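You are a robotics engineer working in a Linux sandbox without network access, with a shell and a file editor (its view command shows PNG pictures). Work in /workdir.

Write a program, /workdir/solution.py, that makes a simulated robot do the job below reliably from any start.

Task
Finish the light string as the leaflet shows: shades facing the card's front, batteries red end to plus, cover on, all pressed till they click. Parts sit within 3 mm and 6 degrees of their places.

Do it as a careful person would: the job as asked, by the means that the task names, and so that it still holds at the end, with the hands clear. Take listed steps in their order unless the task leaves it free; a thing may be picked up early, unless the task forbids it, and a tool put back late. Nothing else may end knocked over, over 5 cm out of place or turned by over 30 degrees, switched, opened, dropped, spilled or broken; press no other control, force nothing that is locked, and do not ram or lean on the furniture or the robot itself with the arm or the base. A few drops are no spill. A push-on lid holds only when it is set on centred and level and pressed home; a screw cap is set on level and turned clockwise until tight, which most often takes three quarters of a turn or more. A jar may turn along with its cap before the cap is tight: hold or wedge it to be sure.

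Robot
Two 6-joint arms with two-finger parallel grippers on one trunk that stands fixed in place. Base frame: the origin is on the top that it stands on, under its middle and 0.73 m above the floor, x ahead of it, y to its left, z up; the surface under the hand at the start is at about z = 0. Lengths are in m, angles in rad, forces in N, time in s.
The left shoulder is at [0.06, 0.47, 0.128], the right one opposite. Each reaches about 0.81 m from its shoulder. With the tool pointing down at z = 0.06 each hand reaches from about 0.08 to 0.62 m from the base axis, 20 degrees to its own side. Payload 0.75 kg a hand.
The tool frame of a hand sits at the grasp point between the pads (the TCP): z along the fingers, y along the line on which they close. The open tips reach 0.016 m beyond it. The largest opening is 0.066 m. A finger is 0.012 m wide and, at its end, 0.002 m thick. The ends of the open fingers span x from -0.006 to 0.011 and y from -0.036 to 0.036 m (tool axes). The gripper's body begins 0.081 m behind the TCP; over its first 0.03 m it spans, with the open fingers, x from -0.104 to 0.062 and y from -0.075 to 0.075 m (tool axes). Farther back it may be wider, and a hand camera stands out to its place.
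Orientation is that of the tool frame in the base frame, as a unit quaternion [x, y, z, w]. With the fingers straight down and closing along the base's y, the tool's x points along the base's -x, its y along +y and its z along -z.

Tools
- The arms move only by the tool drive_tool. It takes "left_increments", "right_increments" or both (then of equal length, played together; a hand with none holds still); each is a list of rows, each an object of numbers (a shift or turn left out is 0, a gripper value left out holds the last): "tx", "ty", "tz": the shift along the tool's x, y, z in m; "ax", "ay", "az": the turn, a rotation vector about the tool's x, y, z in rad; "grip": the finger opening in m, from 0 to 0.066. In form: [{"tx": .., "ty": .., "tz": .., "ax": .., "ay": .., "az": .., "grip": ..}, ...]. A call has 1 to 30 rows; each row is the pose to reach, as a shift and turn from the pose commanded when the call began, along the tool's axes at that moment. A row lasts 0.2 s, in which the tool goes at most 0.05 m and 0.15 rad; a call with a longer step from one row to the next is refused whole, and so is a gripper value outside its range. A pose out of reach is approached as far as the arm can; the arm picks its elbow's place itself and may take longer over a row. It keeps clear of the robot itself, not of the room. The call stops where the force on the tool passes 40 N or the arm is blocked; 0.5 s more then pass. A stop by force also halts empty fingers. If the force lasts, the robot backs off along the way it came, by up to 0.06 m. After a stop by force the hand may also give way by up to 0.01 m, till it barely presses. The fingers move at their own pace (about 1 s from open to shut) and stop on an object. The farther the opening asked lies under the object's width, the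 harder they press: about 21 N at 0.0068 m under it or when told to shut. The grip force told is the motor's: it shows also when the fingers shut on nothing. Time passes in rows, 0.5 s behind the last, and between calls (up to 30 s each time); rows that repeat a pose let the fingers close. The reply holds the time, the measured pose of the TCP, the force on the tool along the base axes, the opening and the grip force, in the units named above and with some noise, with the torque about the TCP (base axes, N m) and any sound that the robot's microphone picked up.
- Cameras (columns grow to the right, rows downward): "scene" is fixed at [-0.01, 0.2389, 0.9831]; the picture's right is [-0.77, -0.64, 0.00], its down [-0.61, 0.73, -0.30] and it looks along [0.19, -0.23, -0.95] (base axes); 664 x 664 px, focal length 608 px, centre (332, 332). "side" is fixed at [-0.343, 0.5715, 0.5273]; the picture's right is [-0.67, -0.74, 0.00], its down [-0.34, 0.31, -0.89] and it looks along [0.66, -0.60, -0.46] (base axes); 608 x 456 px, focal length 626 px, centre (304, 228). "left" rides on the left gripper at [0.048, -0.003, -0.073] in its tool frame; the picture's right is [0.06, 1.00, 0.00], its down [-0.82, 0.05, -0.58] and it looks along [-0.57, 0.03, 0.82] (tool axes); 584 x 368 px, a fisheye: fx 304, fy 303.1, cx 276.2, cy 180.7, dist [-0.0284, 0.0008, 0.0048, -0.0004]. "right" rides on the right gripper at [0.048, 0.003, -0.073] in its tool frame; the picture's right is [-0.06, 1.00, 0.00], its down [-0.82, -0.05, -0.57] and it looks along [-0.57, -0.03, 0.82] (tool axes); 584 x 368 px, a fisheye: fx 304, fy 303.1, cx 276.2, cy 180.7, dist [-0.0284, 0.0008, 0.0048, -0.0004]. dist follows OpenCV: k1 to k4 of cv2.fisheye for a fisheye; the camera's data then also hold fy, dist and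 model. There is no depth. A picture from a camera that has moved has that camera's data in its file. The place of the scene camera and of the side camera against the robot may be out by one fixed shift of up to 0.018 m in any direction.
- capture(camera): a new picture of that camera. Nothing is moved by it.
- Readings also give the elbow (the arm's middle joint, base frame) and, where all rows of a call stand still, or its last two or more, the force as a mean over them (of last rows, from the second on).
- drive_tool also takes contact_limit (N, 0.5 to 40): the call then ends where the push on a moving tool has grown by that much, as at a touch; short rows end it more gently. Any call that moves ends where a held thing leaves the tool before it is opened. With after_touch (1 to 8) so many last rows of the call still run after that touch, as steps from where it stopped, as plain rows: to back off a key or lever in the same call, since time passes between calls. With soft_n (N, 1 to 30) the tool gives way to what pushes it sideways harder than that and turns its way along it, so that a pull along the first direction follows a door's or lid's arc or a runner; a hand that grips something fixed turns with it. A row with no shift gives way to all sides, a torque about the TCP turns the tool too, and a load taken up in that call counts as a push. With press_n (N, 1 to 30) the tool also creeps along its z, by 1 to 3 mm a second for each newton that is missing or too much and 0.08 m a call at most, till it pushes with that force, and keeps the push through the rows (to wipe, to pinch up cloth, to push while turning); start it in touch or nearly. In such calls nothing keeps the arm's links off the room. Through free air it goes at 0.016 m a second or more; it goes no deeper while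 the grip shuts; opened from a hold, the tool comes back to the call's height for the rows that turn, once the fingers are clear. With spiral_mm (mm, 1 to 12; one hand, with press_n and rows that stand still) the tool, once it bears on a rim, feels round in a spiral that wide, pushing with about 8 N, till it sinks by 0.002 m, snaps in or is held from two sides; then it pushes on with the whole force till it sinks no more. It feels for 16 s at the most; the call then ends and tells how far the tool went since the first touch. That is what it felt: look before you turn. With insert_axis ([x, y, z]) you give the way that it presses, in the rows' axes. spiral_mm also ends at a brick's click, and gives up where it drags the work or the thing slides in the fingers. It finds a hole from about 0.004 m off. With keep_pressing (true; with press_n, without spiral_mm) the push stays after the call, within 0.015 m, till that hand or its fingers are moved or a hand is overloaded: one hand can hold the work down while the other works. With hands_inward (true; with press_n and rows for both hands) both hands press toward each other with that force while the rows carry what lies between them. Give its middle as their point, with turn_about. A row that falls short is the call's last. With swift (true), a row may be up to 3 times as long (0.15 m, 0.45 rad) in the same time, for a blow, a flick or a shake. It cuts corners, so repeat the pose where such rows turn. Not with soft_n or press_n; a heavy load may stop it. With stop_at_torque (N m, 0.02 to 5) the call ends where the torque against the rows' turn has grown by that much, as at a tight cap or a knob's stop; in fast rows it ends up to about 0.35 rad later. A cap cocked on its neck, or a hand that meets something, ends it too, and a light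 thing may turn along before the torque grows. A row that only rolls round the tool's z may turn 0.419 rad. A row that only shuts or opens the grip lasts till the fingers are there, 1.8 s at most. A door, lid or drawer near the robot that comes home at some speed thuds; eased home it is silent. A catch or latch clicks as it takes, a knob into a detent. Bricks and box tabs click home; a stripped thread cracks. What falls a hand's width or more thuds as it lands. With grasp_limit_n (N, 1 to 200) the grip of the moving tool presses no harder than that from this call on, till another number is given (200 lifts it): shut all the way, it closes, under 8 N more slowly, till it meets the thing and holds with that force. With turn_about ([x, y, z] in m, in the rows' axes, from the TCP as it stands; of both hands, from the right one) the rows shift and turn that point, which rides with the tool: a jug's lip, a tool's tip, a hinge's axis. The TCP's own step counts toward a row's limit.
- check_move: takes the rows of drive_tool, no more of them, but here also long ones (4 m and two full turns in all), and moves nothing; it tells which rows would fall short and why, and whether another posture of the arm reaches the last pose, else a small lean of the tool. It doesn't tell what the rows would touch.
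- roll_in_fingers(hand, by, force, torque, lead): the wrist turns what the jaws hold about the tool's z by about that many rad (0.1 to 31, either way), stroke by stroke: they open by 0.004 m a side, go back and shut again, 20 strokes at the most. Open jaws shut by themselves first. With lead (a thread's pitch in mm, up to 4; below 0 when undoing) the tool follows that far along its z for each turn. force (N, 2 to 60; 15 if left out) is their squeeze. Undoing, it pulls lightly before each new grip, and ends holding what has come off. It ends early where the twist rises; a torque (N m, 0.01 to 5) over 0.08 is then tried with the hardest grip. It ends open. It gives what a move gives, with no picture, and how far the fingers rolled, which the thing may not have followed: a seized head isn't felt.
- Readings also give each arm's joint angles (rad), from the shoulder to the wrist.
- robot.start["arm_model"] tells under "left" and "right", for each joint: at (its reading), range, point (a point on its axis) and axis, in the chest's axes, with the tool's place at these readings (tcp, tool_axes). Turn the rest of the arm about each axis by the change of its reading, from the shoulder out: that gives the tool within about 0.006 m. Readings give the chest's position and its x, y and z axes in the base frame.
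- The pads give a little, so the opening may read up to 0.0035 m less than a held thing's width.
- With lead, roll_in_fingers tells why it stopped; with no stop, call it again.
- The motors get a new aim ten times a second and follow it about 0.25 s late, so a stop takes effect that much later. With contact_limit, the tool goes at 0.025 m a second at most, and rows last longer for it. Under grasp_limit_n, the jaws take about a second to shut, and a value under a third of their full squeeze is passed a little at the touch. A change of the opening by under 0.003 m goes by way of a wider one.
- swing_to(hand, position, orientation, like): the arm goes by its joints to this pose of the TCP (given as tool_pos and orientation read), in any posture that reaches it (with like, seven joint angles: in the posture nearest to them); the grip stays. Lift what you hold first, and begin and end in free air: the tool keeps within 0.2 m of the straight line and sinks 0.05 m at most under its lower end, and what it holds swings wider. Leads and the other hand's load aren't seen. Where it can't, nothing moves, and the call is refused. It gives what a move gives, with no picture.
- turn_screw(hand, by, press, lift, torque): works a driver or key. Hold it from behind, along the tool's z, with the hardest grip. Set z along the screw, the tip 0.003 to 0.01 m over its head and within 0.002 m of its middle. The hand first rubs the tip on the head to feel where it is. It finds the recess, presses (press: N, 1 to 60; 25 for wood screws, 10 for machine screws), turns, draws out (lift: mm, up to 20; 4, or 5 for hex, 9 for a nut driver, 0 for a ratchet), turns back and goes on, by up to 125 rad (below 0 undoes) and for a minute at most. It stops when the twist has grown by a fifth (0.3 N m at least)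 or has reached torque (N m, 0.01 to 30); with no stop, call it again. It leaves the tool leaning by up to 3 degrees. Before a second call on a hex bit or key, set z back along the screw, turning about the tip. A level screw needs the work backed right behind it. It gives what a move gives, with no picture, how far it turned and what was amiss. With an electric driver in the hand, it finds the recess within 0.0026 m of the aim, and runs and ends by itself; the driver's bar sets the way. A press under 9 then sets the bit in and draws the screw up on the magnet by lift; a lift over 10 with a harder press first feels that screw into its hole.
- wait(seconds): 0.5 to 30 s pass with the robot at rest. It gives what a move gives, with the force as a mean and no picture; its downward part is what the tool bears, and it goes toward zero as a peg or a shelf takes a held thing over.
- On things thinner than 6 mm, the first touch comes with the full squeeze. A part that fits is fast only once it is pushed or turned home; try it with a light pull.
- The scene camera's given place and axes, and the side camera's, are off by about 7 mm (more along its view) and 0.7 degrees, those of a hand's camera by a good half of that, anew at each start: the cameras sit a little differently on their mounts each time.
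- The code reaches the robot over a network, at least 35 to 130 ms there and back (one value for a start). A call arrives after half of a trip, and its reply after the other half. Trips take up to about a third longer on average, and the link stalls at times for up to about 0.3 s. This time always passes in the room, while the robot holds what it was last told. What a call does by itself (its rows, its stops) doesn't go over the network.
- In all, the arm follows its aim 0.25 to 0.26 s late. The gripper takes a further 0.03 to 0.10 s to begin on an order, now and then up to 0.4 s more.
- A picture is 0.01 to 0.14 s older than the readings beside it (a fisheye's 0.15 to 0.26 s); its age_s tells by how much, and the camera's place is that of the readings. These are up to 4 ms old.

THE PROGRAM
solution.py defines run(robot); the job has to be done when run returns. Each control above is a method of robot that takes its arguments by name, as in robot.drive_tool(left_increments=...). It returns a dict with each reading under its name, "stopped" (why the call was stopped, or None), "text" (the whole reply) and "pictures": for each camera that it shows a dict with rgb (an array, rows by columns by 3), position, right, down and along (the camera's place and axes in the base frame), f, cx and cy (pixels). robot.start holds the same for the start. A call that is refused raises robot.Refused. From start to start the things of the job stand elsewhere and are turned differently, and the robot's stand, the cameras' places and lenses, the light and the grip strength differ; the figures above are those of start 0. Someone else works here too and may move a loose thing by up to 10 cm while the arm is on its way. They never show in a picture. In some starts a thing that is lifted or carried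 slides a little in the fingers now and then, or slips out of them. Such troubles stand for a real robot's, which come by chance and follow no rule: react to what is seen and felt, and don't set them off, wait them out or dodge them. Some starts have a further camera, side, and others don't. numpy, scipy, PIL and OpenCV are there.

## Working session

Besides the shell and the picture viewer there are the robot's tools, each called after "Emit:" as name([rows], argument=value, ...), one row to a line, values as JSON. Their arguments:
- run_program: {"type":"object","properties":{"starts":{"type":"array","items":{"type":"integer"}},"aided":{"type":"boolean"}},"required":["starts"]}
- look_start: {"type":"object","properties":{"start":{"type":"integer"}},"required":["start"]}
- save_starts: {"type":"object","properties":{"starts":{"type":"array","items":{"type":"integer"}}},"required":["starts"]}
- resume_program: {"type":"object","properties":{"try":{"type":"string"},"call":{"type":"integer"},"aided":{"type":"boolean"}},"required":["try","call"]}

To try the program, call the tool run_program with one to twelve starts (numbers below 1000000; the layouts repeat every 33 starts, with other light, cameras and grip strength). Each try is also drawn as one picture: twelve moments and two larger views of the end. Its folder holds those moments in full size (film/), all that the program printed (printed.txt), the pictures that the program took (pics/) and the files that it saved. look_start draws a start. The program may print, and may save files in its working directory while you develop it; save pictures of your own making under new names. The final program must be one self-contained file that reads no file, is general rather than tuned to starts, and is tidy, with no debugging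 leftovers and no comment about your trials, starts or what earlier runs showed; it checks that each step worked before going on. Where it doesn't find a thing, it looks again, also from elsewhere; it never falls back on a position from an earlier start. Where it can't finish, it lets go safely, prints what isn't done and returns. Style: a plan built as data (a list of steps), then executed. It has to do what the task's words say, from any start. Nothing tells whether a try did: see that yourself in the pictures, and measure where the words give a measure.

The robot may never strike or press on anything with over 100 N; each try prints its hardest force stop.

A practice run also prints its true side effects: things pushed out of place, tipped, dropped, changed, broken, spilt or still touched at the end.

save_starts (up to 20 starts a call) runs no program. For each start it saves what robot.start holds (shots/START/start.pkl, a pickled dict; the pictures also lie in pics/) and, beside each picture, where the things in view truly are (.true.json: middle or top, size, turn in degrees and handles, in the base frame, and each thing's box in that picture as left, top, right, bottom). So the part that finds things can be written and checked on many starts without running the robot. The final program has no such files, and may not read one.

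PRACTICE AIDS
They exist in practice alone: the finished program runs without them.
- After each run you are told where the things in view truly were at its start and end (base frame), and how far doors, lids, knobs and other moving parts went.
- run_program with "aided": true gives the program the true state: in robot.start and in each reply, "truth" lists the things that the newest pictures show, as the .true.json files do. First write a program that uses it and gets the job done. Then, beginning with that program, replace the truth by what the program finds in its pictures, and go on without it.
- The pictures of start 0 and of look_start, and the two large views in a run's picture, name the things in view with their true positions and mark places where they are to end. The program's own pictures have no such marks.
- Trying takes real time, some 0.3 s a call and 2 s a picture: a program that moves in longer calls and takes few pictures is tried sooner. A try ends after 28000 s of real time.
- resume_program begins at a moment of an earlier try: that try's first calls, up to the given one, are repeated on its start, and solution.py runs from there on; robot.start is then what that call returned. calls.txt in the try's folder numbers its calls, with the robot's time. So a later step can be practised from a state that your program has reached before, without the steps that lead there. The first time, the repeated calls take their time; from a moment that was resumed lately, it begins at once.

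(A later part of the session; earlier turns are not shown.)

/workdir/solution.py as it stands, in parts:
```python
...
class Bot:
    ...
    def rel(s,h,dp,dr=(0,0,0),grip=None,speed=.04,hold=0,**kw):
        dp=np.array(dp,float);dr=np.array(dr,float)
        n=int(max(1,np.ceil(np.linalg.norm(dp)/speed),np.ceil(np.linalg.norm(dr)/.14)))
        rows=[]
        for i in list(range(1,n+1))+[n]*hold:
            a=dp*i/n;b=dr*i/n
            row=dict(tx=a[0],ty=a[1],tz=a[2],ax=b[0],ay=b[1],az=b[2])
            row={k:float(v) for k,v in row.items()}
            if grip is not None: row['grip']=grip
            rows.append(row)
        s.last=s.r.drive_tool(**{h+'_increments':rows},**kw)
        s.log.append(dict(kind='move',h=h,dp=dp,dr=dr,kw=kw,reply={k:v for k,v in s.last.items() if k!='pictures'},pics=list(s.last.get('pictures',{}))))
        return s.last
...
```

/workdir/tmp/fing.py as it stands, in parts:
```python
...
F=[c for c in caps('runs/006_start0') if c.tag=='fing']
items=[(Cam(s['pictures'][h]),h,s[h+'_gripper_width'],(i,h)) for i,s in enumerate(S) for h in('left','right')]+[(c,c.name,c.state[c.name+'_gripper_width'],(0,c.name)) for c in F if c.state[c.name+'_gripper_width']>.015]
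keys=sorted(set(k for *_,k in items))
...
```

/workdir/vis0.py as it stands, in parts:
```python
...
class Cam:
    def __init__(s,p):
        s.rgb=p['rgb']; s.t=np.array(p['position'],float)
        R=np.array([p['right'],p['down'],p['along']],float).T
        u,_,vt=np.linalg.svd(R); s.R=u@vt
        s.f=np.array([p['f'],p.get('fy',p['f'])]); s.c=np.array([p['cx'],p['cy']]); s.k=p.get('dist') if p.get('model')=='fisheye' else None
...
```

```bash
cd /workdir
cat > tmp/stiff.py <<'E'
import pickle,numpy as np,sys
from scipy.spatial.transform import Rotation as Rot
np.set_printoptions(suppress=True,linewidth=170,precision=2)
JJ=[0,1,3,4,5,6]
def fk(m,q):
    R=np.eye(3);t=np.zeros(3);A=[];P=[]
    for j,qq in zip(JJ,q):
        a=R@np.array(m['axis'][j]);a/=np.linalg.norm(a);p=R@np.array(m['point'][j])+t
        A.append(a);P.append(p+[0,0,.128])
        Q=Rot.from_rotvec(a*(qq-m['at'][j])).as_matrix();R=Q@R;t=Q@(t-p)+p
    A=np.array(A);p=R@np.array(m['tcp'])+t+[0,0,.128]
    return p,R@Rot.from_matrix(np.array(m['tool_axes']).T).as_matrix(),np.vstack([np.cross(A,p-np.array(P)).T,A.T])
def ik(m,q,p,R):
    q=q.copy()
    for _ in range(12):
        a,B,J=fk(m,q);q+=np.linalg.solve(J,np.r_[p-a,Rot.from_matrix(R@B.T).as_rotvec()]).clip(-.3,.3)
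    return q
for run in('runs/005_start0','runs/005_start2'):
  L=pickle.load(open(run+'/log.pkl','rb'));st=L[-1]['reply']
  for h in('right','left'):
    m=st['arm_model'][h];pc=np.array(st[h+'_tool_pos']);Rc=np.diag([-1.,1,-1]);rows=[];qp=np.array(m['at'])[JJ]
    for l in L:
        if l['kind']=='move' and l['h']==h:
            pc=pc+Rc@l['dp'];Rc=Rc@Rot.from_rotvec(l['dr']).as_matrix();r=l['reply']
            q=np.array(r[h+'_joint angles'])[JJ];q=ik(m,q,np.array(r[h+'_tool_pos']),Rot.from_quat(r[h+'_orientation']).as_matrix());c=ik(m,q,pc,Rc);J=fk(m,q)[2]
            rows.append(np.r_[(c-q)*1e3,-J.T@np.r_[r[h+'_force'],r[h+'_moment']],(q-qp)*1e3,np.linalg.norm(l['dp'])]);qp=q
    X=np.array(rows);print(run,h,len(X))
    for j in range(6):
        s=X[:,j];tau=X[:,6+j];dq=X[:,12+j];sm=X[:,18]<.002
        k=np.polyfit(s,tau,1)
        f=lambda a:f'{a.mean():6.1f}+-{a.std():3.1f}({len(a):2d})' if len(a) else '      -       '
        print('  j',j,'K %.1f'%(k[0]*1e3),'zero at %.1f'%(-k[1]/k[0]),'res %.2f'%np.std(tau-np.polyval(k,s)),'small+',f(s[sm&(dq>1.5)]),'small-',f(s[sm&(dq<-1.5)]),'big+',f(s[~sm&(dq>15)]),'big-',f(s[~sm&(dq<-15)]))
E
python3 tmp/stiff.py
```

```text
runs/005_start0 right 177
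  j 0 K 22.7 zero at 2.6 res 0.22 small+    8.5+-1.3(19) small-   -4.3+-0.7(22) big+    6.7+-3.8( 5) big-   -1.8+-2.3( 8)
  j 1 K 7.2 zero at 17.6 res 0.53 small+    5.8+-3.6(26) small-  -14.8+-4.2(29) big+   11.9+-5.7(10) big-  -12.4+-4.1(12)
  j 2 K 139.7 zero at 8.4 res 0.64 small+   15.7+-3.8(46) small-    1.9+-4.8(47) big+   19.0+-6.2(13) big-   -3.0+-8.3(11)
  j 3 K -10.2 zero at -1.5 res 0.13 small+   -3.0+-0.9( 6) small-   -1.2+-0.7( 7) big+       -        big-       -       
  j 4 K -82.6 zero at -30.3 res 0.75 small+  -30.7+-1.7(46) small-  -32.5+-3.0(43) big+  -27.4+-7.0(10) big-  -34.8+-4.8( 9)
  j 5 K 7.9 zero at 10.7 res 0.03 small+   15.5+-2.1(32) small-    6.3+-2.2(35) big+   15.3+-4.7( 7) big-    6.3+-3.8( 9)
runs/005_start0 left 32
  j 0 K 23.8 zero at -2.6 res 0.20 small+       -        small-       -        big+    3.4+-2.2( 7) big-   -3.6+-1.9( 6)
  j 1 K -1.5 zero at -112.6 res 0.56 small+   -8.3+-7.7( 2) small-  -14.0+-0.0( 1) big+    2.1+-5.5(12) big-  -19.6+-4.5( 8)
  j 2 K 119.8 zero at 8.1 res 0.83 small+    5.5+-0.0( 1) small-    2.8+-6.1( 3) big+   20.6+-5.6( 9) big-   -3.2+-3.4( 9)
  j 3 K 5.5 zero at -1.2 res 0.13 small+       -        small-   -2.0+-1.5( 4) big+       -        big-       -       
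  j 4 K -96.6 zero at -24.1 res 0.86 small+  -20.5+-1.6( 2) small-  -20.5+-1.3( 2) big+  -22.1+-2.2( 8) big-  -27.8+-3.4( 8)
  j 5 K 7.0 zero at 4.0 res 0.04 small+    9.6+-1.8( 3) small-   -2.2+-1.6( 2) big+   11.6+-4.0( 8) big-   -1.7+-3.5( 9)
runs/005_start2 right 177
  j 0 K 22.5 zero at 0.3 res 0.23 small+    4.3+-1.7(21) small-   -5.3+-1.6(23) big+    0.9+-2.6( 5) big-   -0.5+-3.1( 8)
  j 1 K 9.9 zero at 11.9 res 0.50 small+    4.2+-3.3(27) small-  -16.5+-5.4(21) big+   10.2+-5.3(10) big-  -13.9+-5.0(10)
  j 2 K 126.1 zero at 6.1 res 0.65 small+   12.3+-3.1(42) small-   -0.3+-3.1(43) big+   16.7+-7.1(14) big-   -8.5+-7.6(10)
  j 3 K -1.9 zero at 9.0 res 0.12 small+   -1.7+-1.6(15) small-    1.1+-1.1(12) big+   -2.0+-0.0( 1) big-       -       
  j 4 K -83.0 zero at -24.4 res 0.66 small+  -24.3+-2.4(51) small-  -26.2+-2.9(44) big+  -19.9+-5.6(11) big-  -29.0+-4.1( 8)
  j 5 K 6.6 zero at 6.9 res 0.03 small+   11.9+-3.4(35) small-    3.4+-3.2(32) big+   13.9+-4.3( 7) big-    4.6+-4.5( 9)
runs/005_start2 left 32
  j 0 K 9.0 zero at -2.1 res 0.21 small+    3.1+-0.0( 1) small-       -        big+    3.8+-3.5( 7) big-   -1.7+-4.6( 6)
  j 1 K -0.5 zero at -386.5 res 0.60 small+   -4.5+-6.5( 2) small-  -14.2+-0.0( 1) big+    7.4+-4.8(13) big-  -16.0+-3.8( 7)
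  j 2 K 97.7 zero at 3.9 res 0.72 small+    7.5+-0.0( 1) small-    5.5+-3.2( 2) big+   16.4+-7.0( 9) big-  -14.0+-6.9(10)
  j 3 K 9.8 zero at 0.6 res 0.12 small+       -        small-    2.7+-0.2( 2) big+       -        big-   -1.6+-0.0( 1)
  j 4 K -93.9 zero at -22.5 res 0.74 small+  -23.5+-0.0( 1) small-  -22.3+-2.2( 2) big+  -18.5+-6.1( 9) big-  -24.6+-8.2( 8)
  j 5 K 5.5 zero at 5.8 res 0.04 small+   10.3+-0.0( 1) small-   -8.8+-0.0( 1) big+   13.2+-5.8( 8) big-   -1.6+-4.3( 7)
```

```bash
cd /workdir; python3 - <<'E'
s=open('tmp/stiff.py').read()
s=s.replace("Rc=np.diag([-1.,1,-1])","Rc=Rot.from_quat(st[h+'_orientation']).as_matrix()")
s=s.replace("rows.append(","Js.append((J,np.r_[r[h+'_force'],r[h+'_moment']]));rows.append(").replace("rows=[];","rows=[];Js=[];")
s+='''
    for name in('full','force','first3'):
        A=[];b=[]
        for (J,w),x in zip(Js,X):
            M={'full':np.linalg.inv(J.T)[:3],'force':np.linalg.pinv(J[:3].T),'first3':np.c_[np.linalg.inv(J[:3,:3].T),np.zeros((3,3))]}[name]
            A.append(np.c_[-M*x[:6]*1e-3,-M[:,:3]]);b.append(w[:3])
        A=np.vstack(A);b=np.concatenate(b);k=np.linalg.lstsq(A,b,rcond=1e-6)[0];print('   ',name,k,np.std(A@k-b))
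'''
open('tmp/stiff.py','w').write(s)
E
python3 tmp/stiff.py | cut -c1-170
```

```text
runs/005_start0 right 177
  j 0 K 22.3 zero at 0.6 res 0.22 small+    6.6+-1.2(19) small-   -6.2+-0.7(22) big+    3.9+-2.4( 5) big-   -4.6+-1.7( 8)
  j 1 K 5.8 zero at 24.9 res 0.53 small+    8.2+-3.5(26) small-  -12.4+-4.0(29) big+   13.0+-2.5(10) big-   -7.7+-6.2(12)
  j 2 K 147.4 zero at -1.5 res 0.62 small+    6.7+-3.6(46) small-   -7.6+-4.9(47) big+    4.9+-3.9(13) big-  -14.6+-4.9(11)
  j 3 K 7.3 zero at 0.9 res 0.13 small+    0.5+-0.8( 6) small-    2.1+-0.5( 7) big+       -        big-       -       
  j 4 K -56.9 zero at 1.9 res 0.78 small+    0.5+-1.9(46) small-   -1.4+-2.9(43) big+    6.7+-4.7(10) big-    0.6+-4.3( 9)
  j 5 K 7.7 zero at -2.3 res 0.03 small+    2.4+-2.1(32) small-   -6.8+-2.1(35) big+    2.6+-4.7( 7) big-   -6.2+-2.7( 9)
    full [  21.88   63.17   70.99 -215.68  -56.75   11.49    0.01   -0.25   -0.01] 1.0171526775098358
    force [   35.36    68.99   237.73    -3.26   186.51 15546.47    -0.02    -0.09     0.35] 1.0577018300404706
    first3 [28.17 42.83 98.35  0.    0.    0.   -0.01 -0.14  0.14] 1.4123243986436746
runs/005_start0 left 32
  j 0 K 28.7 zero at -3.6 res 0.19 small+       -        small-       -        big+    2.2+-1.8( 7) big-   -5.5+-2.2( 6)
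  j 1 K -4.2 zero at -43.1 res 0.56 small+   -6.0+-8.6( 2) small-  -12.1+-0.0( 1) big+    4.7+-4.7(12) big-  -14.6+-6.5( 8)
  j 2 K 143.6 zero at 1.8 res 0.75 small+    1.7+-0.0( 1) small-   -1.8+-5.4( 3) big+   11.3+-4.3( 9) big-   -8.0+-4.8( 9)
  j 3 K 15.0 zero at 8.9 res 0.12 small+       -        small-    8.7+-1.2( 4) big+       -        big-       -       
  j 4 K -0.4 zero at 43.4 res 0.93 small+    0.6+-1.9( 2) small-   -3.7+-0.6( 2) big+    0.0+-5.2( 8) big-   -4.3+-4.5( 8)
  j 5 K 6.3 zero at -4.0 res 0.04 small+    2.2+-1.2( 3) small-  -11.1+-1.6( 2) big+    4.1+-4.7( 8) big-  -10.6+-4.1( 9)
    full [  25.14   42.98   73.05 -251.24  -68.26   10.25    0.11    0.07   -0.15] 1.3127763793646288
    force [ 45.11  48.36 222.12 -22.56 180.41  -0.01   0.22  -0.06  -0.08] 1.2080571583931234
    first3 [ 30.49  21.45 104.1    0.    -0.     0.     0.08  -0.05  -0.28] 1.6980459801948289
runs/005_start2 right 177
  j 0 K 23.0 zero at -0.3 res 0.23 small+    3.8+-1.7(21) small-   -5.8+-1.5(23) big+   -0.4+-1.2( 5) big-   -1.8+-2.9( 8)
  j 1 K 8.7 zero at 16.5 res 0.51 small+    6.5+-3.2(27) small-  -14.1+-5.4(21) big+   11.8+-4.2(10) big-   -9.1+-4.6(10)
  j 2 K 129.6 zero at 0.9 res 0.66 small+    7.7+-3.2(42) small-   -4.9+-3.1(43) big+    6.9+-5.3(14) big-  -15.9+-5.3(10)
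  j 3 K 3.3 zero at -2.2 res 0.12 small+    1.4+-1.6(15) small-    4.2+-1.3(12) big+    1.0+-0.0( 1) big-       -       
  j 4 K -52.1 zero at -1.6 res 0.69 small+   -2.2+-2.3(51) small-   -4.2+-3.1(44) big+    5.0+-4.5(11) big-   -4.0+-4.5( 8)
  j 5 K 6.4 zero at -2.7 res 0.03 small+    2.4+-3.4(35) small-   -6.1+-3.2(32) big+    4.4+-4.3( 7) big-   -5.2+-4.7( 9)
    full [  32.92   58.85   63.85 -350.45  -38.97   -2.32    0.04   -0.01   -0.05] 1.0775826905301282
    force [   39.27    63.01   212.32    13.77   149.32 12806.27     0.01    -0.2      0.14] 1.1847176892607651
    first3 [31.59 40.94 86.61  0.    0.    0.    0.02 -0.09 -0.11] 1.4116194929385277
runs/005_start2 left 32
  j 0 K 7.6 zero at -2.6 res 0.21 small+    3.5+-0.0( 1) small-       -        big+    4.0+-3.4( 7) big-   -1.5+-4.7( 6)
  j 1 K -1.1 zero at -167.7 res 0.60 small+   -1.6+-5.7( 2) small-  -13.5+-0.0( 1) big+    9.0+-5.6(13) big-  -11.9+-7.4( 7)
  j 2 K 108.5 zero at 1.0 res 0.83 small+    7.3+-0.0( 1) small-    5.7+-3.9( 2) big+    9.6+-5.4( 9) big-  -15.0+-7.7(10)
  j 3 K 21.2 zero at 2.7 res 0.09 small+       -        small-    5.9+-0.4( 2) big+       -        big-    3.3+-0.0( 1)
  j 4 K -66.3 zero at -0.1 res 0.91 small+   -2.5+-0.0( 1) small-   -2.4+-0.1( 2) big+    3.9+-2.7( 9) big-   -0.4+-8.0( 8)
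  j 5 K 5.3 zero at -0.6 res 0.04 small+    3.6+-0.0( 1) small-  -15.8+-0.0( 1) big+    7.1+-6.6( 8) big-   -8.1+-3.0( 7)
    full [  16.31   44.2    52.17 -689.81  -17.95   -0.45   -0.01   -0.1    -0.19] 1.4992122448565568
    force [    -30.65      41.41     165.32     135.25      91.31 -170214.08      -0.01      -0.03      -0.15] 1.5714413880086848
    first3 [15.07 23.67 77.54 -0.    0.    0.   -0.01 -0.11 -0.21] 1.8124277824321635
```

```bash
cd /workdir; mkdir -p src
cat > src/a_geom.py <<'E'
"""Assemble the light string: shades on their bulbs, batteries in the box, cover on top.

All places are kept in a world frame that is tied to the card and lies close to the base frame.
The hands' readings are corrected by what their cameras see of the card and of their own fingers.
"""
from dataclasses import dataclass, field

import cv2
import numpy as np
from scipy.optimize import least_squares
from scipy.spatial.transform import Rotation

UP = np.array([0.0, 0.0, 1.0])
DOWN = np.diag([-1.0, 1.0, -1.0])  # tool axes with the fingers down and the camera on the robot's side


class Trouble(Exception):
    """A step did not work out."""


# ---------------------------------------------------------------- geometry

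def turn(vector):
    return cv2.Rodrigues(np.asarray(vector, float))[0]


def rotvec(matrix):
    return Rotation.from_matrix(matrix).as_rotvec()


def wrap(angle, period=2 * np.pi):
    return (angle + period / 2) % period - period / 2


def unit(v):
    return v / (np.linalg.norm(v, axis=-1, keepdims=True) + 1e-12)


def heading(v):
    return np.arctan2(v[1], v[0])


def flat(angle):
    """Level unit vectors with these headings."""
    return np.stack([np.cos(angle), np.sin(angle), np.zeros_like(angle)], -1)


@dataclass
class Pose:
    R: np.ndarray
    p: np.ndarray

    def __matmul__(self, other):
        if isinstance(other, Pose):
            return Pose(self.R @ other.R, self.R @ other.p + self.p)
        return np.asarray(other) @ self.R.T + self.p

    def inv(self):
        return Pose(self.R.T, -self.R.T @ self.p)

    def shifted(self, by):
        return Pose(self.R, self.p + by)

    def nudged(self, x):
        """Turned by x[:3] about its own origin and shifted by x[3:], both in the outer frame's axes."""
        return Pose(turn(x[:3]) @ self.R, self.p + x[3:])

    def minus(self, other):
        return np.r_[rotvec(self.R @ other.R.T), self.p - other.p]

    @property
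    def yaw(self):
        return heading(self.R[:, 1]) - np.pi / 2


def upright(p, yaw=0.0):
    return Pose(turn(UP * yaw), np.array(p, float))


def hanging(p, yaw=0.0, pitch=0.0):
    """A tool pose with the fingers down; a positive pitch swings the wrist toward the camera's side."""
    return Pose(turn(UP * yaw) @ DOWN @ turn([0, -pitch, 0]), np.array(p, float))


E
cat > src/b_view.py <<'E'
# ---------------------------------------------------------------- pictures

class View:
    """A picture with its lens; pose is the camera's place, as given at first and then as corrected."""

    def __init__(self, picture):
        self.rgb = picture["rgb"].astype(np.float32)
        self.f = np.array([picture["f"], picture.get("fy", picture["f"])])
        self.c = np.array([picture["cx"], picture["cy"]])
        self.dist = np.array(picture["dist"]) if picture.get("model") == "fisheye" else None
        u, _, vt = np.linalg.svd(np.array([picture[k] for k in ("right", "down", "along")], float).T)
        self.given = self.pose = Pose(u @ vt, np.array(picture["position"], float))
        self.clear = np.ones(self.rgb.shape[:2], np.float32)  # 0 where the hand's own fingers are

    def bend(self, angle):
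        a, k = angle * angle, self.dist
        return 1 + a * (k[0] + a * (k[1] + a * (k[2] + a * k[3])))

    def pixels(self, points, pose=None):
        pose = pose or self.pose
        x = (np.asarray(points) - pose.p) @ pose.R
        if self.dist is None:
            return x[..., :2] / np.maximum(x[..., 2:], 1e-3) * self.f + self.c
        r = np.hypot(x[..., 0], x[..., 1]) + 1e-12
        angle = np.minimum(np.arctan2(r, x[..., 2]), 1.7)
        return x[..., :2] * (angle * self.bend(angle) / r)[..., None] * self.f + self.c

    def rays(self, pixels):
        m = (np.asarray(pixels, float) - self.c) / self.f
        if self.dist is None:
            return unit(np.concatenate([m, np.ones_like(m[..., :1])], -1)) @ self.pose.R.T
        angle = bent = np.linalg.norm(m, axis=-1, keepdims=True) + 1e-12
        for _ in range(5):
            angle = bent / self.bend(angle)
        return np.concatenate([m * np.sin(angle) / bent, np.cos(angle)], -1) @ self.pose.R.T

    def on_level(self, pixels, z):
        d = self.rays(pixels)
        return self.pose.p + d * (z - self.pose.p[2]) / np.minimum(d[..., 2:], -1e-3)

    def sample(self, pixels, image=None):
        at = np.asarray(pixels, np.float32)
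        grid = at.reshape(at.shape[0], -1, 2)
        out = cv2.remap(self.rgb if image is None else image, grid[..., 0], grid[..., 1], cv2.INTER_LINEAR)
        return out.reshape(at.shape[:-1] + out.shape[2:])

    def shows(self, pixels):
        return self.sample(pixels, self.clear) > 0.99

    def normals(self, points, tangents, outward, pose=None):
        """Pixels of edge points, and the edges' unit normals in the picture on the outward side."""
        u = self.pixels(points, pose)
        t = self.pixels(points + 1e-4 * tangents, pose) - u
        n = unit(np.stack([t[:, 1], -t[:, 0]], 1))
        side = (n * (self.pixels(points + 1e-4 * outward, pose) - u)).sum(1, keepdims=True)
        return u, np.where(side < 0, -n, n)

    def edges(self, u, n, reach, level, least, inside=None, outside=None):
        """Seeks along each normal for a fall of level(colour) between the colours inside and outside.

        Returns the places found and their weights, which are 0 where there is no such edge.
        """
        s = np.arange(-reach - 2.5, reach + 2.6, 0.5)
        at = u[:, None] + s[None, :, None] * n[:, None]
        colour = self.sample(at)
        v = level(colour)
        fall = np.zeros(v.shape[:2], np.float32)
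        step = v[:, :-4] - v[:, 4:]
        fall[:, 2:-2] = step if step.ndim == 2 else np.linalg.norm(step, axis=-1)
        clear = self.shows(at)
        ok = np.zeros(fall.shape, bool)
        ok[:, 5:-5] = clear[:, :-10] & clear[:, 10:] & (fall[:, 5:-5] >= np.maximum(fall[:, 4:-6], fall[:, 6:-4]))
        if inside:
            ok[:, 5:-5] &= inside(colour)[:, 1:-9]
        if outside:
            ok[:, 5:-5] &= outside(colour)[:, 10:]
        score = np.where(ok & (fall > least), np.minimum(fall, 4 * least) + 0.01 * fall, 0)
        j = (score * np.exp(-0.5 * (s / reach) ** 2)).argmax(1).clip(3, len(s) - 4)
        i = np.arange(len(j))
        near = np.arange(-3, 4)
        w = (fall[i[:, None], j[:, None] + near] - 0.5 * fall[i, j][:, None]).clip(0)
        offset = s[j] + 0.5 * (w @ near) / (w.sum(1) + 1e-9)
        return u + n * offset[:, None], (score[i, j] > 0).astype(float)


def refine(pose, residuals, prior, sigma, scale, rounds=5):
    """Robust Gauss-Newton on a pose; prior and sigma hold it where the residuals (pixels) say little.

    Returns the pose, the residuals there, and the information matrix of the residuals alone.
    """
    hold = 0.3 / np.asarray(sigma, float)
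    for _ in range(rounds):
        e = residuals(pose)
        J = np.stack([(residuals(pose.nudged(d)) - e) / 1e-5 for d in 1e-5 * np.eye(6)], 1)
        w = 1 / (1 + (e / scale) ** 2)
        info = J.T @ (J * w[:, None])
        pose = pose.nudged(-np.linalg.solve(info + np.diag(hold ** 2), J.T @ (w * e) + hold ** 2 * pose.minus(prior)))
    return pose, residuals(pose), info


def brightness(c):
    return c.max(-1)


def is_navy(c):
    r, g, b = np.moveaxis(c, -1, 0)
    return (b > 1.05 * g) & (r > 0.9 * g) & (b < 1.65 * g) & (r < 1.15 * b) & (b < 135) & (b > 20)


def is_orange(c):
    r, g, b = np.moveaxis(c, -1, 0)
    return (r > 1.55 * g) & (g > 1.1 * b) & (r > 60)


def is_white(c):
    r, g, b = np.moveaxis(c, -1, 0)
    return (r > 85) & (b > 0.7 * r) & (g > 0.8 * r) & (g < 1.15 * r)


def is_purple(c):
    r, g, b = np.moveaxis(c, -1, 0)
    return (b > 1.55 * g) & (r > 1.05 * g) & (b > 45)


E
cat > src/c_card.py <<'E'
# ---------------------------------------------------------------- the card

CARD_TOP = 0.010
CARD_FIELD = np.array([0.057, 0.187])  # half sizes of the dark field inside the orange border
RING_RADIUS = 0.017
BULBS = np.array([[-0.022 * (-1) ** k, 0.160 - 0.046 * k, 0.0] for k in range(6)])  # x runs from the front back
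RING_COLOURS = (is_orange, is_white, is_purple)


def card_edges():
    """Points on the rings' rims and the border, with tangents, normals toward the dark field and colour numbers."""
    round_ = flat(np.arange(48) * np.pi / 24)
    parts = [(bulb + RING_RADIUS * round_, round_, k % 3) for k, bulb in enumerate(BULBS)]
    for side in (-1, 1):
        for axis, count in ((0, 90), (1, 26)):
            points = np.zeros((count, 3))
            points[:, axis] = side * CARD_FIELD[axis]
            points[:, 1 - axis] = np.linspace(-1, 1, count) * (CARD_FIELD[1 - axis] - 0.005)
            parts.append((points, np.tile(-side * np.eye(3)[axis], (count, 1)), 0))
    points, outward = (np.vstack([part[i] for part in parts]) for i in (0, 1))
    return points, np.cross(UP, outward), outward, np.concatenate([[k] * len(p) for p, _, k in parts])


CARD_EDGES = card_edges()


def match_card(view, card, span, yaws, scales=(1.0,), cell=0.002):
    """The pose of the card near a guess, from a match of its colours in a view from straight above."""
    def grid(half):
        ticks = np.arange(-round(half / cell), round(half / cell) + 1) * cell
        return np.stack(np.meshgrid(ticks, ticks, [0.0], indexing="ij"), -1)[:, :, 0]

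    ground = grid(0.2 + span)
    at = view.pixels(card @ ground)
    colour = view.sample(at) * view.shows(at)[..., None]
    layers = np.dstack([test(colour) for test in RING_COLOURS + (is_navy,)]).astype(np.float32)
    best = (0.0, card, 1.0)
    for yaw in yaws:
        for scale in scales:
            x = grid(0.2) @ turn(UP * yaw) / scale
            inner = (abs(x[..., :2]) < CARD_FIELD).all(-1)
            rim = (abs(x[..., :2]) < CARD_FIELD + 0.012).all(-1) & ~inner
            pattern = (inner[..., None] * [-0.3, -0.3, -0.3, 0.1] + rim[..., None] * [0, 0, 0, -0.5])
            for k, bulb in enumerate(BULBS):
                d = np.linalg.norm(x - bulb, axis=-1)
                pattern[d < RING_RADIUS] = [0, 0, 0, -0.5]
                pattern[(d < RING_RADIUS) & (d > 0.010), k % 3] = 1
            response = cv2.matchTemplate(layers, pattern.astype(np.float32), cv2.TM_CCORR)
            _, score, _, (j, i) = cv2.minMaxLoc(response / scale ** 2)
            if score > best[0]:
                middle = (len(response) - 1) / 2
                best = (score, card @ upright([(i - middle) * cell, (j - middle) * cell, 0], yaw), scale)
    return best[1:]


def track_card(view, card, sigma, reaches, hidden=()):
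    """Fits the camera's pose to the card's edges. Returns it with the count of edge points and their information."""
    points, tangents, outward, colours = CARD_EDGES
    use = ~np.isin(np.arange(len(points)) // 48, hidden)
    points, tangents, outward, colours = card @ points[use], tangents[use] @ card.R.T, outward[use] @ card.R.T, colours[use]
    rows = np.arange(len(points))
    pose = view.pose
    for reach in reaches:
        u, n = view.normals(points, tangents, outward, pose)
        found, w = view.edges(u, n, reach, brightness, 12, outside=is_navy,
                              inside=lambda c: np.stack([test(c) for test in RING_COLOURS])[colours, rows])
        seen = w > 0
        pose, e, info = refine(pose, lambda at: ((view.pixels(points[seen], at) - found[seen]) * n[seen]).sum(1),
                               view.pose, sigma, reach / 5, 3)
    return pose, int((abs(e) < 0.7).sum()), info


E
cat > src/d_arm.py <<'E'
# ---------------------------------------------------------------- the arms

JOINTS = [0, 1, 3, 4, 5, 6]
PLAY = np.array([4.5, 9.5, 7.5, 3.0, 1.5, 4.0]) * 1e-3  # rad by which a joint's friction holds it behind its aim
OPEN = 0.066
PAD_X, TIP_Z = 0.0032, 0.0168  # the middle of the fingertips in the tool frame
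FINGER_TIP = np.array([[0.0081, 0.0, TIP_Z], [-0.0016, 0.0, TIP_Z], [0.0081, 0.0021, TIP_Z]])
FINGER_EDGES = (  # start, direction, outward side, stretch and count for the outline's straight edges
    (FINGER_TIP[0], [-1, 0, 0], [0, 0, 1], (0.0012, 0.0085), 6),
    (FINGER_TIP[1], [-0.168, 0, -1], [-1, 0, 0], (0.002, 0.045), 14),
    (FINGER_TIP[2], [0.238, 0.305, -1], [0, 1, 0.3], (0.002, 0.020), 14))


def finger_edges(width):
    points, tangents, outward = [], [], []
    for mirror in ([1, -1, 1], [1, 1, 1]):
        for start, way, out, stretch, count in FINGER_EDGES:
            points.append((start + [0, width / 2, 0] + np.linspace(*stretch, count)[:, None] * way) * mirror)
            tangents.append(np.tile(np.multiply(way, mirror), (count, 1)))
            outward.append(np.tile(np.multiply(out, mirror), (count, 1)))
    return np.vstack(points), np.vstack(tangents), np.vstack(outward)


class Arm:
    """One arm: its kinematics, its aim, and the estimate of where it truly is for what it reads."""

    def __init__(self, robot, name):
        self.robot, self.name = robot, name
        self.model = robot.start["arm_model"][name]
        self.chest = np.array(robot.start["chest position"])
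        self.shoulder = self.chest + self.model["point"][1]
        self.limits = np.array(self.model["range"])[JOINTS]
        self.note(robot.start)
        self.aim, self.bias = self.q.copy(), np.zeros(6)
        self.lens = self.nominal = self.read.inv() @ View(robot.start["pictures"][name]).given
        self.errors, self.sightings = np.zeros(15), []

    # kinematics of the readings

    def chain(self, q):
        """The tool's pose for these joint readings, and the joints' axes and places."""
        moved, axes, places = Pose(np.eye(3), self.chest), [], []
        for j, angle in zip(JOINTS, q):
            axis, point = unit(np.array(self.model["axis"][j])), np.array(self.model["point"][j])
            axes.append(moved.R @ axis)
            places.append(moved @ point)
            R = turn(axis * (angle - self.model["at"][j]))
            moved = moved @ Pose(R, point - R @ point)
        u, _, vt = np.linalg.svd(np.array(self.model["tool_axes"]).T)
        return moved @ Pose(u @ vt, np.array(self.model["tcp"])), np.array(axes), np.array(places)

    def jacobian(self, q):
        pose, axes, places = self.chain(q)
        return pose, np.vstack([axes.T, np.cross(axes, pose.p - places).T])

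    def solve(self, pose, q=None):
        """Joint readings for a read pose with the elbow up, or None if it is out of reach."""
        if q is None:
            bearing = heading(pose.p - self.shoulder)
            side = self.model["axis"][0][2]
            q = np.array([side * bearing, 0.0, 1.6, 0.0, 1.5, side * wrap(bearing - pose.yaw)])
        for _ in range(30):
            now, J = self.jacobian(q)
            miss = pose.minus(now)
            if abs(miss).max() < 1e-6:
                return q
            step = np.linalg.solve(J.T @ J + 1e-6 * np.eye(6), J.T @ miss)
            q = q + step / max(1, abs(step).max() / 0.4)
        return None

    def note(self, reply):
        self.reply = reply
        self.read = Pose(Rotation.from_quat(reply[self.name + "_orientation"]).as_matrix(),
                         np.array(reply[self.name + "_tool_pos"]))
        rough = np.array(reply[self.name + "_joint angles"])[JOINTS]
        exact = self.solve(self.read, rough)
        self.q = rough if exact is None else exact
        self.width = reply[self.name + "_gripper_width"]
        self.force = np.array(reply[self.name + "_force"])

    # from readings to the truth

    def error_terms(self, q):
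        """The true tool's turn and shift for each unit of error: joint zeros, sag, and the base's own place."""
        pose, J = self.jacobian(q)
        sag = J[:, 1:3] * J[5, 1:3] / 0.3
        lean = np.vstack([np.eye(3), np.cross(np.eye(3), pose.p - self.shoulder).T])
        return np.hstack([J, sag, lean, np.vstack([np.zeros((3, 3)), np.eye(3)]), np.eye(6)[:, 2:3]])

    def true(self, read=None, q=None):
        read, q = (self.read, self.q) if read is None else (read, q)
        return read.nudged(self.error_terms(q) @ self.errors)

    def joints_for(self, pose):
        """The joint readings at which the tool truly is at this pose, or None."""
        q = self.solve(pose)
        for _ in range(2):
            if q is not None:
                off = self.error_terms(q) @ self.errors
                q = self.solve(Pose(turn(-off[:3]) @ pose.R, pose.p - off[3:]), q)
        inside = q is not None and (q > self.limits[:, 0] + 0.03).all() and (q < self.limits[:, 1] - 0.03).all()
        return q if inside else None

    def learn(self, read, q, seen, info):
        """Takes in that the tool was seen at one pose while it read another; nearby sightings count most."""
        self.sightings.append((q, self.error_terms(q), seen.minus(read), np.linalg.inv(info + np.eye(6))))
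        sigma = np.array([0.02] * 6 + [0.01] * 2 + [0.006, 0.006, 0.015] + [0.008] * 3 + [0.02])
        normal, right = np.diag(1 / sigma ** 2), np.zeros(len(sigma))
        for age, (_, terms, off, spread) in enumerate(reversed(self.sightings[-40:])):
            scatter = np.array([0.003] * 3 + [0.0007] * 3) * (0.3 if age == 0 else 1)
            weight = np.linalg.inv(spread + np.diag(scatter ** 2))
            normal += terms.T @ weight @ terms
            right += terms.T @ weight @ off
        self.errors = np.linalg.solve(normal, right)

    def find_fingers(self, view):
        """Finds the camera's true place on the hand from the outline of the open fingers."""
        points, tangents, outward = finger_edges(self.width)
        _, n = view.normals(points, tangents, outward, self.nominal)
        shifts = np.stack(np.meshgrid(*[np.arange(-0.014, 0.0141, 0.001)] * 3), -1).reshape(-1, 3)
        u = view.pixels(points - shifts[:, None], self.nominal)
        shade = cv2.GaussianBlur(np.log(brightness(view.rgb) + 15), (0, 0), 1.2)
        contrast = (view.sample(u + 2.5 * n, shade) - view.sample(u - 2.5 * n, shade)).clip(-0.3, 0.7).mean(1)
        lens = self.nominal.shifted(shifts[contrast.argmax()])
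        for reach in (5, 3, 2):
            u, n = view.normals(points, tangents, outward, lens)
            found, w = view.edges(u, n, reach, lambda c: -brightness(c), 15)
            lens, e, _ = refine(lens, lambda at: w * ((view.pixels(points, at) - found) * n).sum(1),
                                self.nominal, [0.003] * 3 + [0.01] * 3, reach / 4)
        if (w * (abs(e) < 0.7)).mean() < 0.75:
            return False
        self.lens = lens
        return True

    def finger_mask(self, view):
        """1 where the picture is clear of the fingers."""
        mask = np.ones(view.rgb.shape[:2], np.uint8)
        s = np.linspace(0, 1, 12)[:, None]
        outline = np.array([FINGER_TIP[1] + [-0.0126, 0, -0.075], FINGER_TIP[1], FINGER_TIP[0], FINGER_TIP[2],
                            FINGER_TIP[2] + [0.0095, 0.0122, -0.04], [0.02, 0.06, -0.03], [-0.03, 0.06, -0.07]])
        outline = np.vstack([a + s * (b - a) for a, b in zip(outline, np.roll(outline, -1, 0))])
        for mirror in ([1, -1, 1], [1, 1, 1]):
            u = view.pixels((outline + [0, self.width / 2, 0]) * mirror, self.lens)
            cv2.fillPoly(mask, [u.round().astype(np.int32)], 0)
        return cv2.erode(mask, np.ones((3, 3), np.uint8)).astype(np.float32)

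    def look(self):
        view = View(self.robot.capture(camera=self.name)["pictures"][self.name])
        view.clear = self.finger_mask(view)
        view.read = view.given @ self.nominal.inv()
        q = self.solve(view.read, self.q)
        view.q = self.q if q is None else q
        view.pose = self.true(view.read, view.q) @ self.lens
        return view

    # motion

    def rows(self, poses, grip=None):
        """Rows that lead through these read poses."""
        back, rows = self.chain(self.aim)[0].inv(), []
        for pose in poses:
            step = back @ pose
            rows.append(dict(zip(("tx", "ty", "tz", "ax", "ay", "az"), map(float, np.r_[step.p, rotvec(step.R)]))))
            if grip is not None:
                rows[-1]["grip"] = float(grip)
        return rows

    def drive(self, aims, grip=None, **options):
        """Plays joint aims, one a row. Returns why the call stopped, if it did."""
        before = self.q
        reply = self.robot.drive_tool(**{self.name + "_increments": self.rows([self.chain(a)[0] for a in aims], grip)},
                                      **options)
        self.note(reply)
        moved = self.q - before
        if reply["stopped"] or "out of reach" in reply["text"] or "press_n" in options:
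            self.aim, self.bias = self.q + PLAY * np.sign(moved), np.zeros(6)
        else:
            self.aim = np.array(aims[-1])
            lag = self.aim - self.q
            self.bias = np.where(abs(moved) > 0.004, lag - PLAY * np.sign(moved),
                                 np.clip(self.bias, lag - 1.5 * PLAY, lag + 1.5 * PLAY))
        return reply["stopped"]

    def lead(self, q, start=None):
        """The aim that brings the joints to rest at q, past their friction."""
        way = q - (self.q if start is None else start)
        return q + self.bias + PLAY * np.clip(way / 0.001, -1, 1)

    def path(self, goal, pace):
        """Joint readings along a straight line of the tool, which turns the way its wrist allows."""
        a, b = self.chain(self.q)[0], self.chain(goal)[0]
        side = self.model["axis"][0][2]
        swing = side * ((goal[0] - goal[5]) - (self.q[0] - self.q[5]))
        tilt = rotvec(turn(-UP * swing) @ b.R @ a.R.T)
        count = int(np.ceil(max(np.linalg.norm(b.p - a.p) / pace, (abs(swing) + np.linalg.norm(tilt)) / 0.125, 1)))
        path = [self.q]
        for s in np.arange(1, count + 1) / count:
            q = self.solve(Pose(turn(UP * swing * s) @ turn(tilt * s) @ a.R, a.p + s * (b.p - a.p)), path[-1])
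            if q is None:
                raise Trouble(f"the {self.name} hand has no straight way there")
            path.append(q)
        return path

    def go(self, pose, grip=None, pace=0.035, tolerance=None, **options):
        """Moves the true tool straight to a pose; with a tolerance (m), corrects until it rests that near."""
        goal = self.joints_for(pose)
        if goal is None:
            raise Trouble(f"the {self.name} hand does not reach {np.round(pose.p, 3)}")
        path = self.path(goal, pace)
        for first in range(0, len(path) - 1, 20):
            part = path[first:first + 21]
            stopped = self.drive([self.lead(b, a) for a, b in zip(part, part[1:])], grip, **options)
            if stopped:
                return stopped
        return self.settle(goal, tolerance) if tolerance else None

    def settle(self, goal, tolerance, tries=8):
        """Corrects the fingertips' place, leaving stiff joints alone where the wrist can make up for them."""
        for _ in range(tries):
            J = self.jacobian(self.q)[1]
            J[3:] += np.cross(J[:3].T, self.read.R[:, 2] * TIP_Z).T
            weights = np.array([0.04, 0.04, 0.08, 1, 1, 0.5]) / tolerance
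            A, miss = J * weights[:, None], weights * (J @ (goal - self.q))
            if np.linalg.norm(miss) < 1:
                break
            for free in ([4], [0, 4, 5], [0, 2, 4, 5], [0, 1, 4, 5], [0, 1, 2, 4, 5], range(6)):
                step = np.zeros(6)
                step[free] = np.linalg.lstsq(A[:, free], miss, rcond=None)[0]
                if np.linalg.norm(A @ step - miss) < 0.6:
                    break
            stopped = self.drive([np.where(step != 0, self.lead(self.q + step), self.aim)])
            if stopped:
                return stopped
        return None

    def grip(self, width, **options):
        self.drive([self.aim], width, **options)


E
cat > src/dev.py <<'E'
# ======== dev harness
import pickle as _pk, traceback as _tb, time as _time
np.set_printoptions(suppress=True, linewidth=170, precision=2)
class Rec:
    def __init__(s, robot):
        s._r=robot; s.start=robot.start; s.Refused=robot.Refused; s.log=[('start',{},robot.start)]; s.notes=[]
    def __getattr__(s,k):
        def f(**kw):
            r=getattr(s._r,k)(**kw); s.log.append((k,kw,r))
            if k!='capture' and k!='check_move':
                ex=[x for x in r['text'].split('\n') if not x.startswith(('left_','right_','chest','clock','left joints','right joints'))]
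                if ex: print(f'   [{len(s.log)-1}]',ex)
            return r
        return f
    def save(s):
        for k,kw,r in s.log:
            for p in r.get('pictures',{}).values():
                if isinstance(p.get('rgb'),np.ndarray): p['png']=cv2.imencode('.png',p.pop('rgb'))[1]
        _pk.dump((s.log,s.notes),open('log.pkl','wb'))
def truth(reply,name):
    return [t for t in reply.get('truth',[]) if t['name'].startswith(name)]
E
cat > build.sh <<'E'
#!/bin/bash
cd /workdir; cat src/[a-z]_*.py > core.py
if [ -n "$1" ]; then cat core.py src/dev.py $1 > solution.py; else cp core.py solution.py; fi
python3 -c "import ast;ast.parse(open('/workdir/solution.py').read())"
E
chmod +x build.sh; mkdir -p exp; cat > exp/common.py <<'E'
def sight(arm,card,first=False,hidden=()):
    v=arm.look()
    if first:
        found,scale=match_card(v,card,.03,np.radians([-6,-3,0,3,6]),(.94,1,1.06))
        rel=found.inv()@v.pose; v.pose=card@Pose(rel.R,rel.p/scale)
    pose,n,info=track_card(v,card,[.05]*3+[.02]*3 if first else [.01]*3+[.003]*3,(10,8,5,3,2,2) if first else (6,3,2),hidden)
    d=pose.minus(v.pose);print('   sight',n,np.degrees(d[:3]),d[3:]*1e3)
    if n>50:
        seen=pose@arm.lens.inv();A=np.eye(6);A[3:,:3]=np.cross(np.eye(3),pose.p-seen.p).T
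        arm.learn(v.read,v.q,seen,A.T@info@A/.5**2);v.pose=pose
    arm.robot.notes.append((len(arm.robot.log)-1,arm.name,v.pose,arm.lens,n))
    return v
def show(arm,pose,tag=''):
    d=arm.true().minus(pose);print(f'[{len(arm.robot.log)-1}]',tag,'miss deg',np.degrees(d[:3]),'mm',d[3:]*1e3,'F',arm.force,'w',arm.width,arm.reply[arm.name+'_grasp_force'])
def setup(robot,h,card):
    a=Arm(robot,h);s=1 if h=='left' else -1
    a.go(hanging([.25,.35*s,.2]));print('fingers',a.find_fingers(a.look()),a.lens.minus(a.nominal)*1e3)
    return a
E
cat > exp/e1.py <<'E'
def run(robot):
    robot=Rec(robot)
    try: main(robot)
    except Exception: _tb.print_exc(file=__import__('sys').stdout)
    robot.save()
def main(robot):
    card=upright([.275,-.01,CARD_TOP])
    r=setup(robot,'right',card);a=setup(robot,'left',card)
    for i,(p,y) in enumerate((([.27,.12,.12],0),([.25,.2,.1],-1.2))):
        a.go(hanging(p,y),tolerance=.001);show(a,hanging(p,y));sight(a,card,i==0)
    yaw=np.radians(175+90-360);c=np.array([.231,.269,0])
    g=hanging(c+[0,0,.022],yaw);g=g.shifted(-g.R[:,0]*PAD_X)
    a.go(g.shifted(UP*.05),tolerance=.001);sight(a,card)
    a.go(g,tolerance=.001,pace=.015);show(a,g);sight(a,card)
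    a.grip(0);show(a,g,'shut');sight(a,card)
    inhand=a.true().inv()@upright(c,yaw)
    a.go(g.shifted(UP*.06));sight(a,card)
    seat=card@upright(BULBS[0]);t=seat@inhand.inv()
    a.go(t.shifted(UP*.05));sight(a,card)
    a.go(t.shifted(UP*.033),tolerance=.0007);sight(a,card);show(a,t)
    for z in np.arange(.030,-.035,-.004):
        q=a.joints_for(t.shifted(UP*z))
        if z>0: a.go(t.shifted(UP*z))
        else: a.drive([a.aim+q-qp])
        qp=q;show(a,t,f'z {z:.3f}')
        if abs(z-.018)<.001 or abs(z+.002)<.001 or abs(z+.03)<.001: sight(a,card)
        if a.force[2]>28: break
    a.drive([a.q]);show(a,t,'relax');sight(a,card)
    a.grip(.055);sight(a,card)
    a.go(t.shifted(UP*.06));sight(a,card)
    print(truth(robot.log[-1][2],'pump'))
    m=robot.check_move(left_increments=a.rows([hanging([.15,.36,.1]),hanging([.15,.36,.03]),hanging([.15,.36,.03],-1)]));print(m)
E
cat exp/common.py exp/e1.py > exp/cur.py; ./build.sh exp/cur.py
```

```text
(no output)
```

Emit:
run_program(starts=[0], aided=true)

```text
start 0: the program crashed; ended at 44 s after 53 calls; force stops 0; side effects: none; picture: runs/007_start0/film.png
truly, at the start (base frame, m): pumpkin shade middle [0.231, 0.269, 0.02], turned 175.0 degrees; ghost shade middle [0.17, -0.234, 0.022], turned -85.0 degrees; cauldron shade middle [0.157, 0.301, 0.017], turned -120.0 degrees; pumpkin shade middle [0.412, -0.254, 0.02], turned -137.0 degrees; ghost shade middle [0.374, 0.323, 0.022], turned 52.0 degrees; cauldron shade middle [0.312, 0.223, 0.017], turned -76.0 degrees; battery middle [0.287, -0.287, 0.011], turned -90.0 degrees; battery middle [0.327, -0.287, 0.011], turned -90.0 degrees; battery cover middle [0.151, -0.359, 0.011], turned -103.0 degrees; light string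 card middle [0.275, -0.01, 0.024], turned -90.0 degrees; leaflet middle [0.528, 0.077, 0.133], turned -86.0 degrees; ball of twine middle [0.274, 0.428, 0.036], turned -111.0 degrees
truly, at the end (base frame, m): pumpkin shade middle [0.253, 0.15, 0.036], turned -91.0 degrees; ghost shade middle [0.17, -0.234, 0.022], turned -85.0 degrees; cauldron shade middle [0.157, 0.301, 0.017], turned -120.0 degrees; pumpkin shade middle [0.412, -0.254, 0.02], turned -137.0 degrees; ghost shade middle [0.374, 0.323, 0.022], turned 52.0 degrees; cauldron shade middle [0.312, 0.223, 0.017], turned -76.0 degrees; battery middle [0.287, -0.287, 0.011], turned -90.0 degrees; battery middle [0.327, -0.287, 0.011], turned -90.0 degrees; battery cover middle [0.151, -0.359, 0.011], turned -103.0 degrees; light string card middle [0.275, -0.011, 0.024], turned -90.0 degrees; leaflet middle [0.528, 0.077, 0.133], turned -86.0 degrees; ball of twine middle [0.274, 0.428, 0.036], turned -111.0 degrees
es the last pose)", 'left hand would fall short': "row 2, 3 (row 2: the arm would meet the robot's body; short by 0.063 m and 0.0 rad; another posture of the arm reaches the last pose)", 'truth': [{'name': 'pumpkin shade', 'centre': [0.253, 0.15, 0.036], 'size': [0.04, 0.04, 0.039], 'yaw': -91.0, 'tilt': 0, 'foot_top_z': [0.016, 0.055]}, {'name': 'ghost shade', 'centre': [0.17, -0.234, 0.022], 'size': [0.036, 0.036, 0.044], 'yaw': -85.0, 'tilt': 0, 'foot_top_z': [0.0, 0.044]}, {'name': 'cauldron shade', 'centre': [0.157, 0.301, 0.017], 'size': [0.038, 0.038, 0.033], 'yaw': -120.0, 'tilt': 0, 'foot_top_z': [0.0, 0.033]}, {'name': 'pumpkin shade', 'centre': [0.412, -0.254, 0.02], 'size': [0.04, 0.04, 0.039], 'yaw': -137.0, 'tilt': 0, 'foot_top_z': [0.0, 0.039]}, {'name': 'ghost shade', 'centre':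 [0.374, 0.323, 0.022], 'size': [0.036, 0.036, 0.044], 'yaw': 52.0, 'tilt': 0, 'foot_top_z': [0.0, 0.044]}, {'name': 'cauldron shade', 'centre': [0.312, 0.223, 0.017], 'size': [0.038, 0.038, 0.033], 'yaw': -76.0, 'tilt': 0, 'foot_top_z': [0.0, 0.033]}, {'name': 'battery', 'centre': [0.287, -0.287, 0.011], 'size': [0.05, 0.014, 0.014], 'yaw': -90.0, 'tilt': 11, 'foot_top_z': [0.003, 0.019]}, {'name': 'battery', 'centre': [0.327, -0.287, 0.011], 'size': [0.05, 0.014, 0.014], 'yaw': -90.0, 'tilt': 11, 'foot_top_z': [0.003, 0.019]}, {'name': 'battery cover', 'centre': [0.151, -0.359, 0.011], 'size': [0.063, 0.059, 0.021], 'yaw': -103.0, 'tilt': 0, 'foot_top_z': [0.0, 0.021]}, {'name': 'light string card', 'centre': [0.275, -0.011, 0.024], 'size': [0.38, 0.12, 0.029], 'yaw': -90.0, 'tilt': 0, 'foot_top_z': [0.009, 0.038]}, {'name': 'leaflet', 'centre': [0.528, 0.077, 0.133], 'size': [0.42, 0.193, 0.265], 'yaw': -86.0, 'tilt': 0, 'foot_top_z': [0.0, 0.265]}, {'name': 'ball of twine', 'centre': [0.274, 0.428, 0.036], 'size': [0.074, 0.074, 0.072], 'yaw': -111.0, 'tilt': 0, 'foot_top_z': [0.0, 0.072]}], 'pictures': {}}
Traceback (most recent call last):
  File "solution.py", line 563, in run
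    robot.save()
    ~~~~~~~~~~^^
  File "solution.py", line 538, in save
    _pk.dump((s.log,s.notes),open('log.pkl','wb'))
    ~~~~~~~~^^^^^^^^^^^^^^^^^^^^^^^^^^^^^^^^^^^^^^
_pickle.PicklingError: Can't pickle <class '<run_path>.Pose'>: import of module '<run_path>' failed
```

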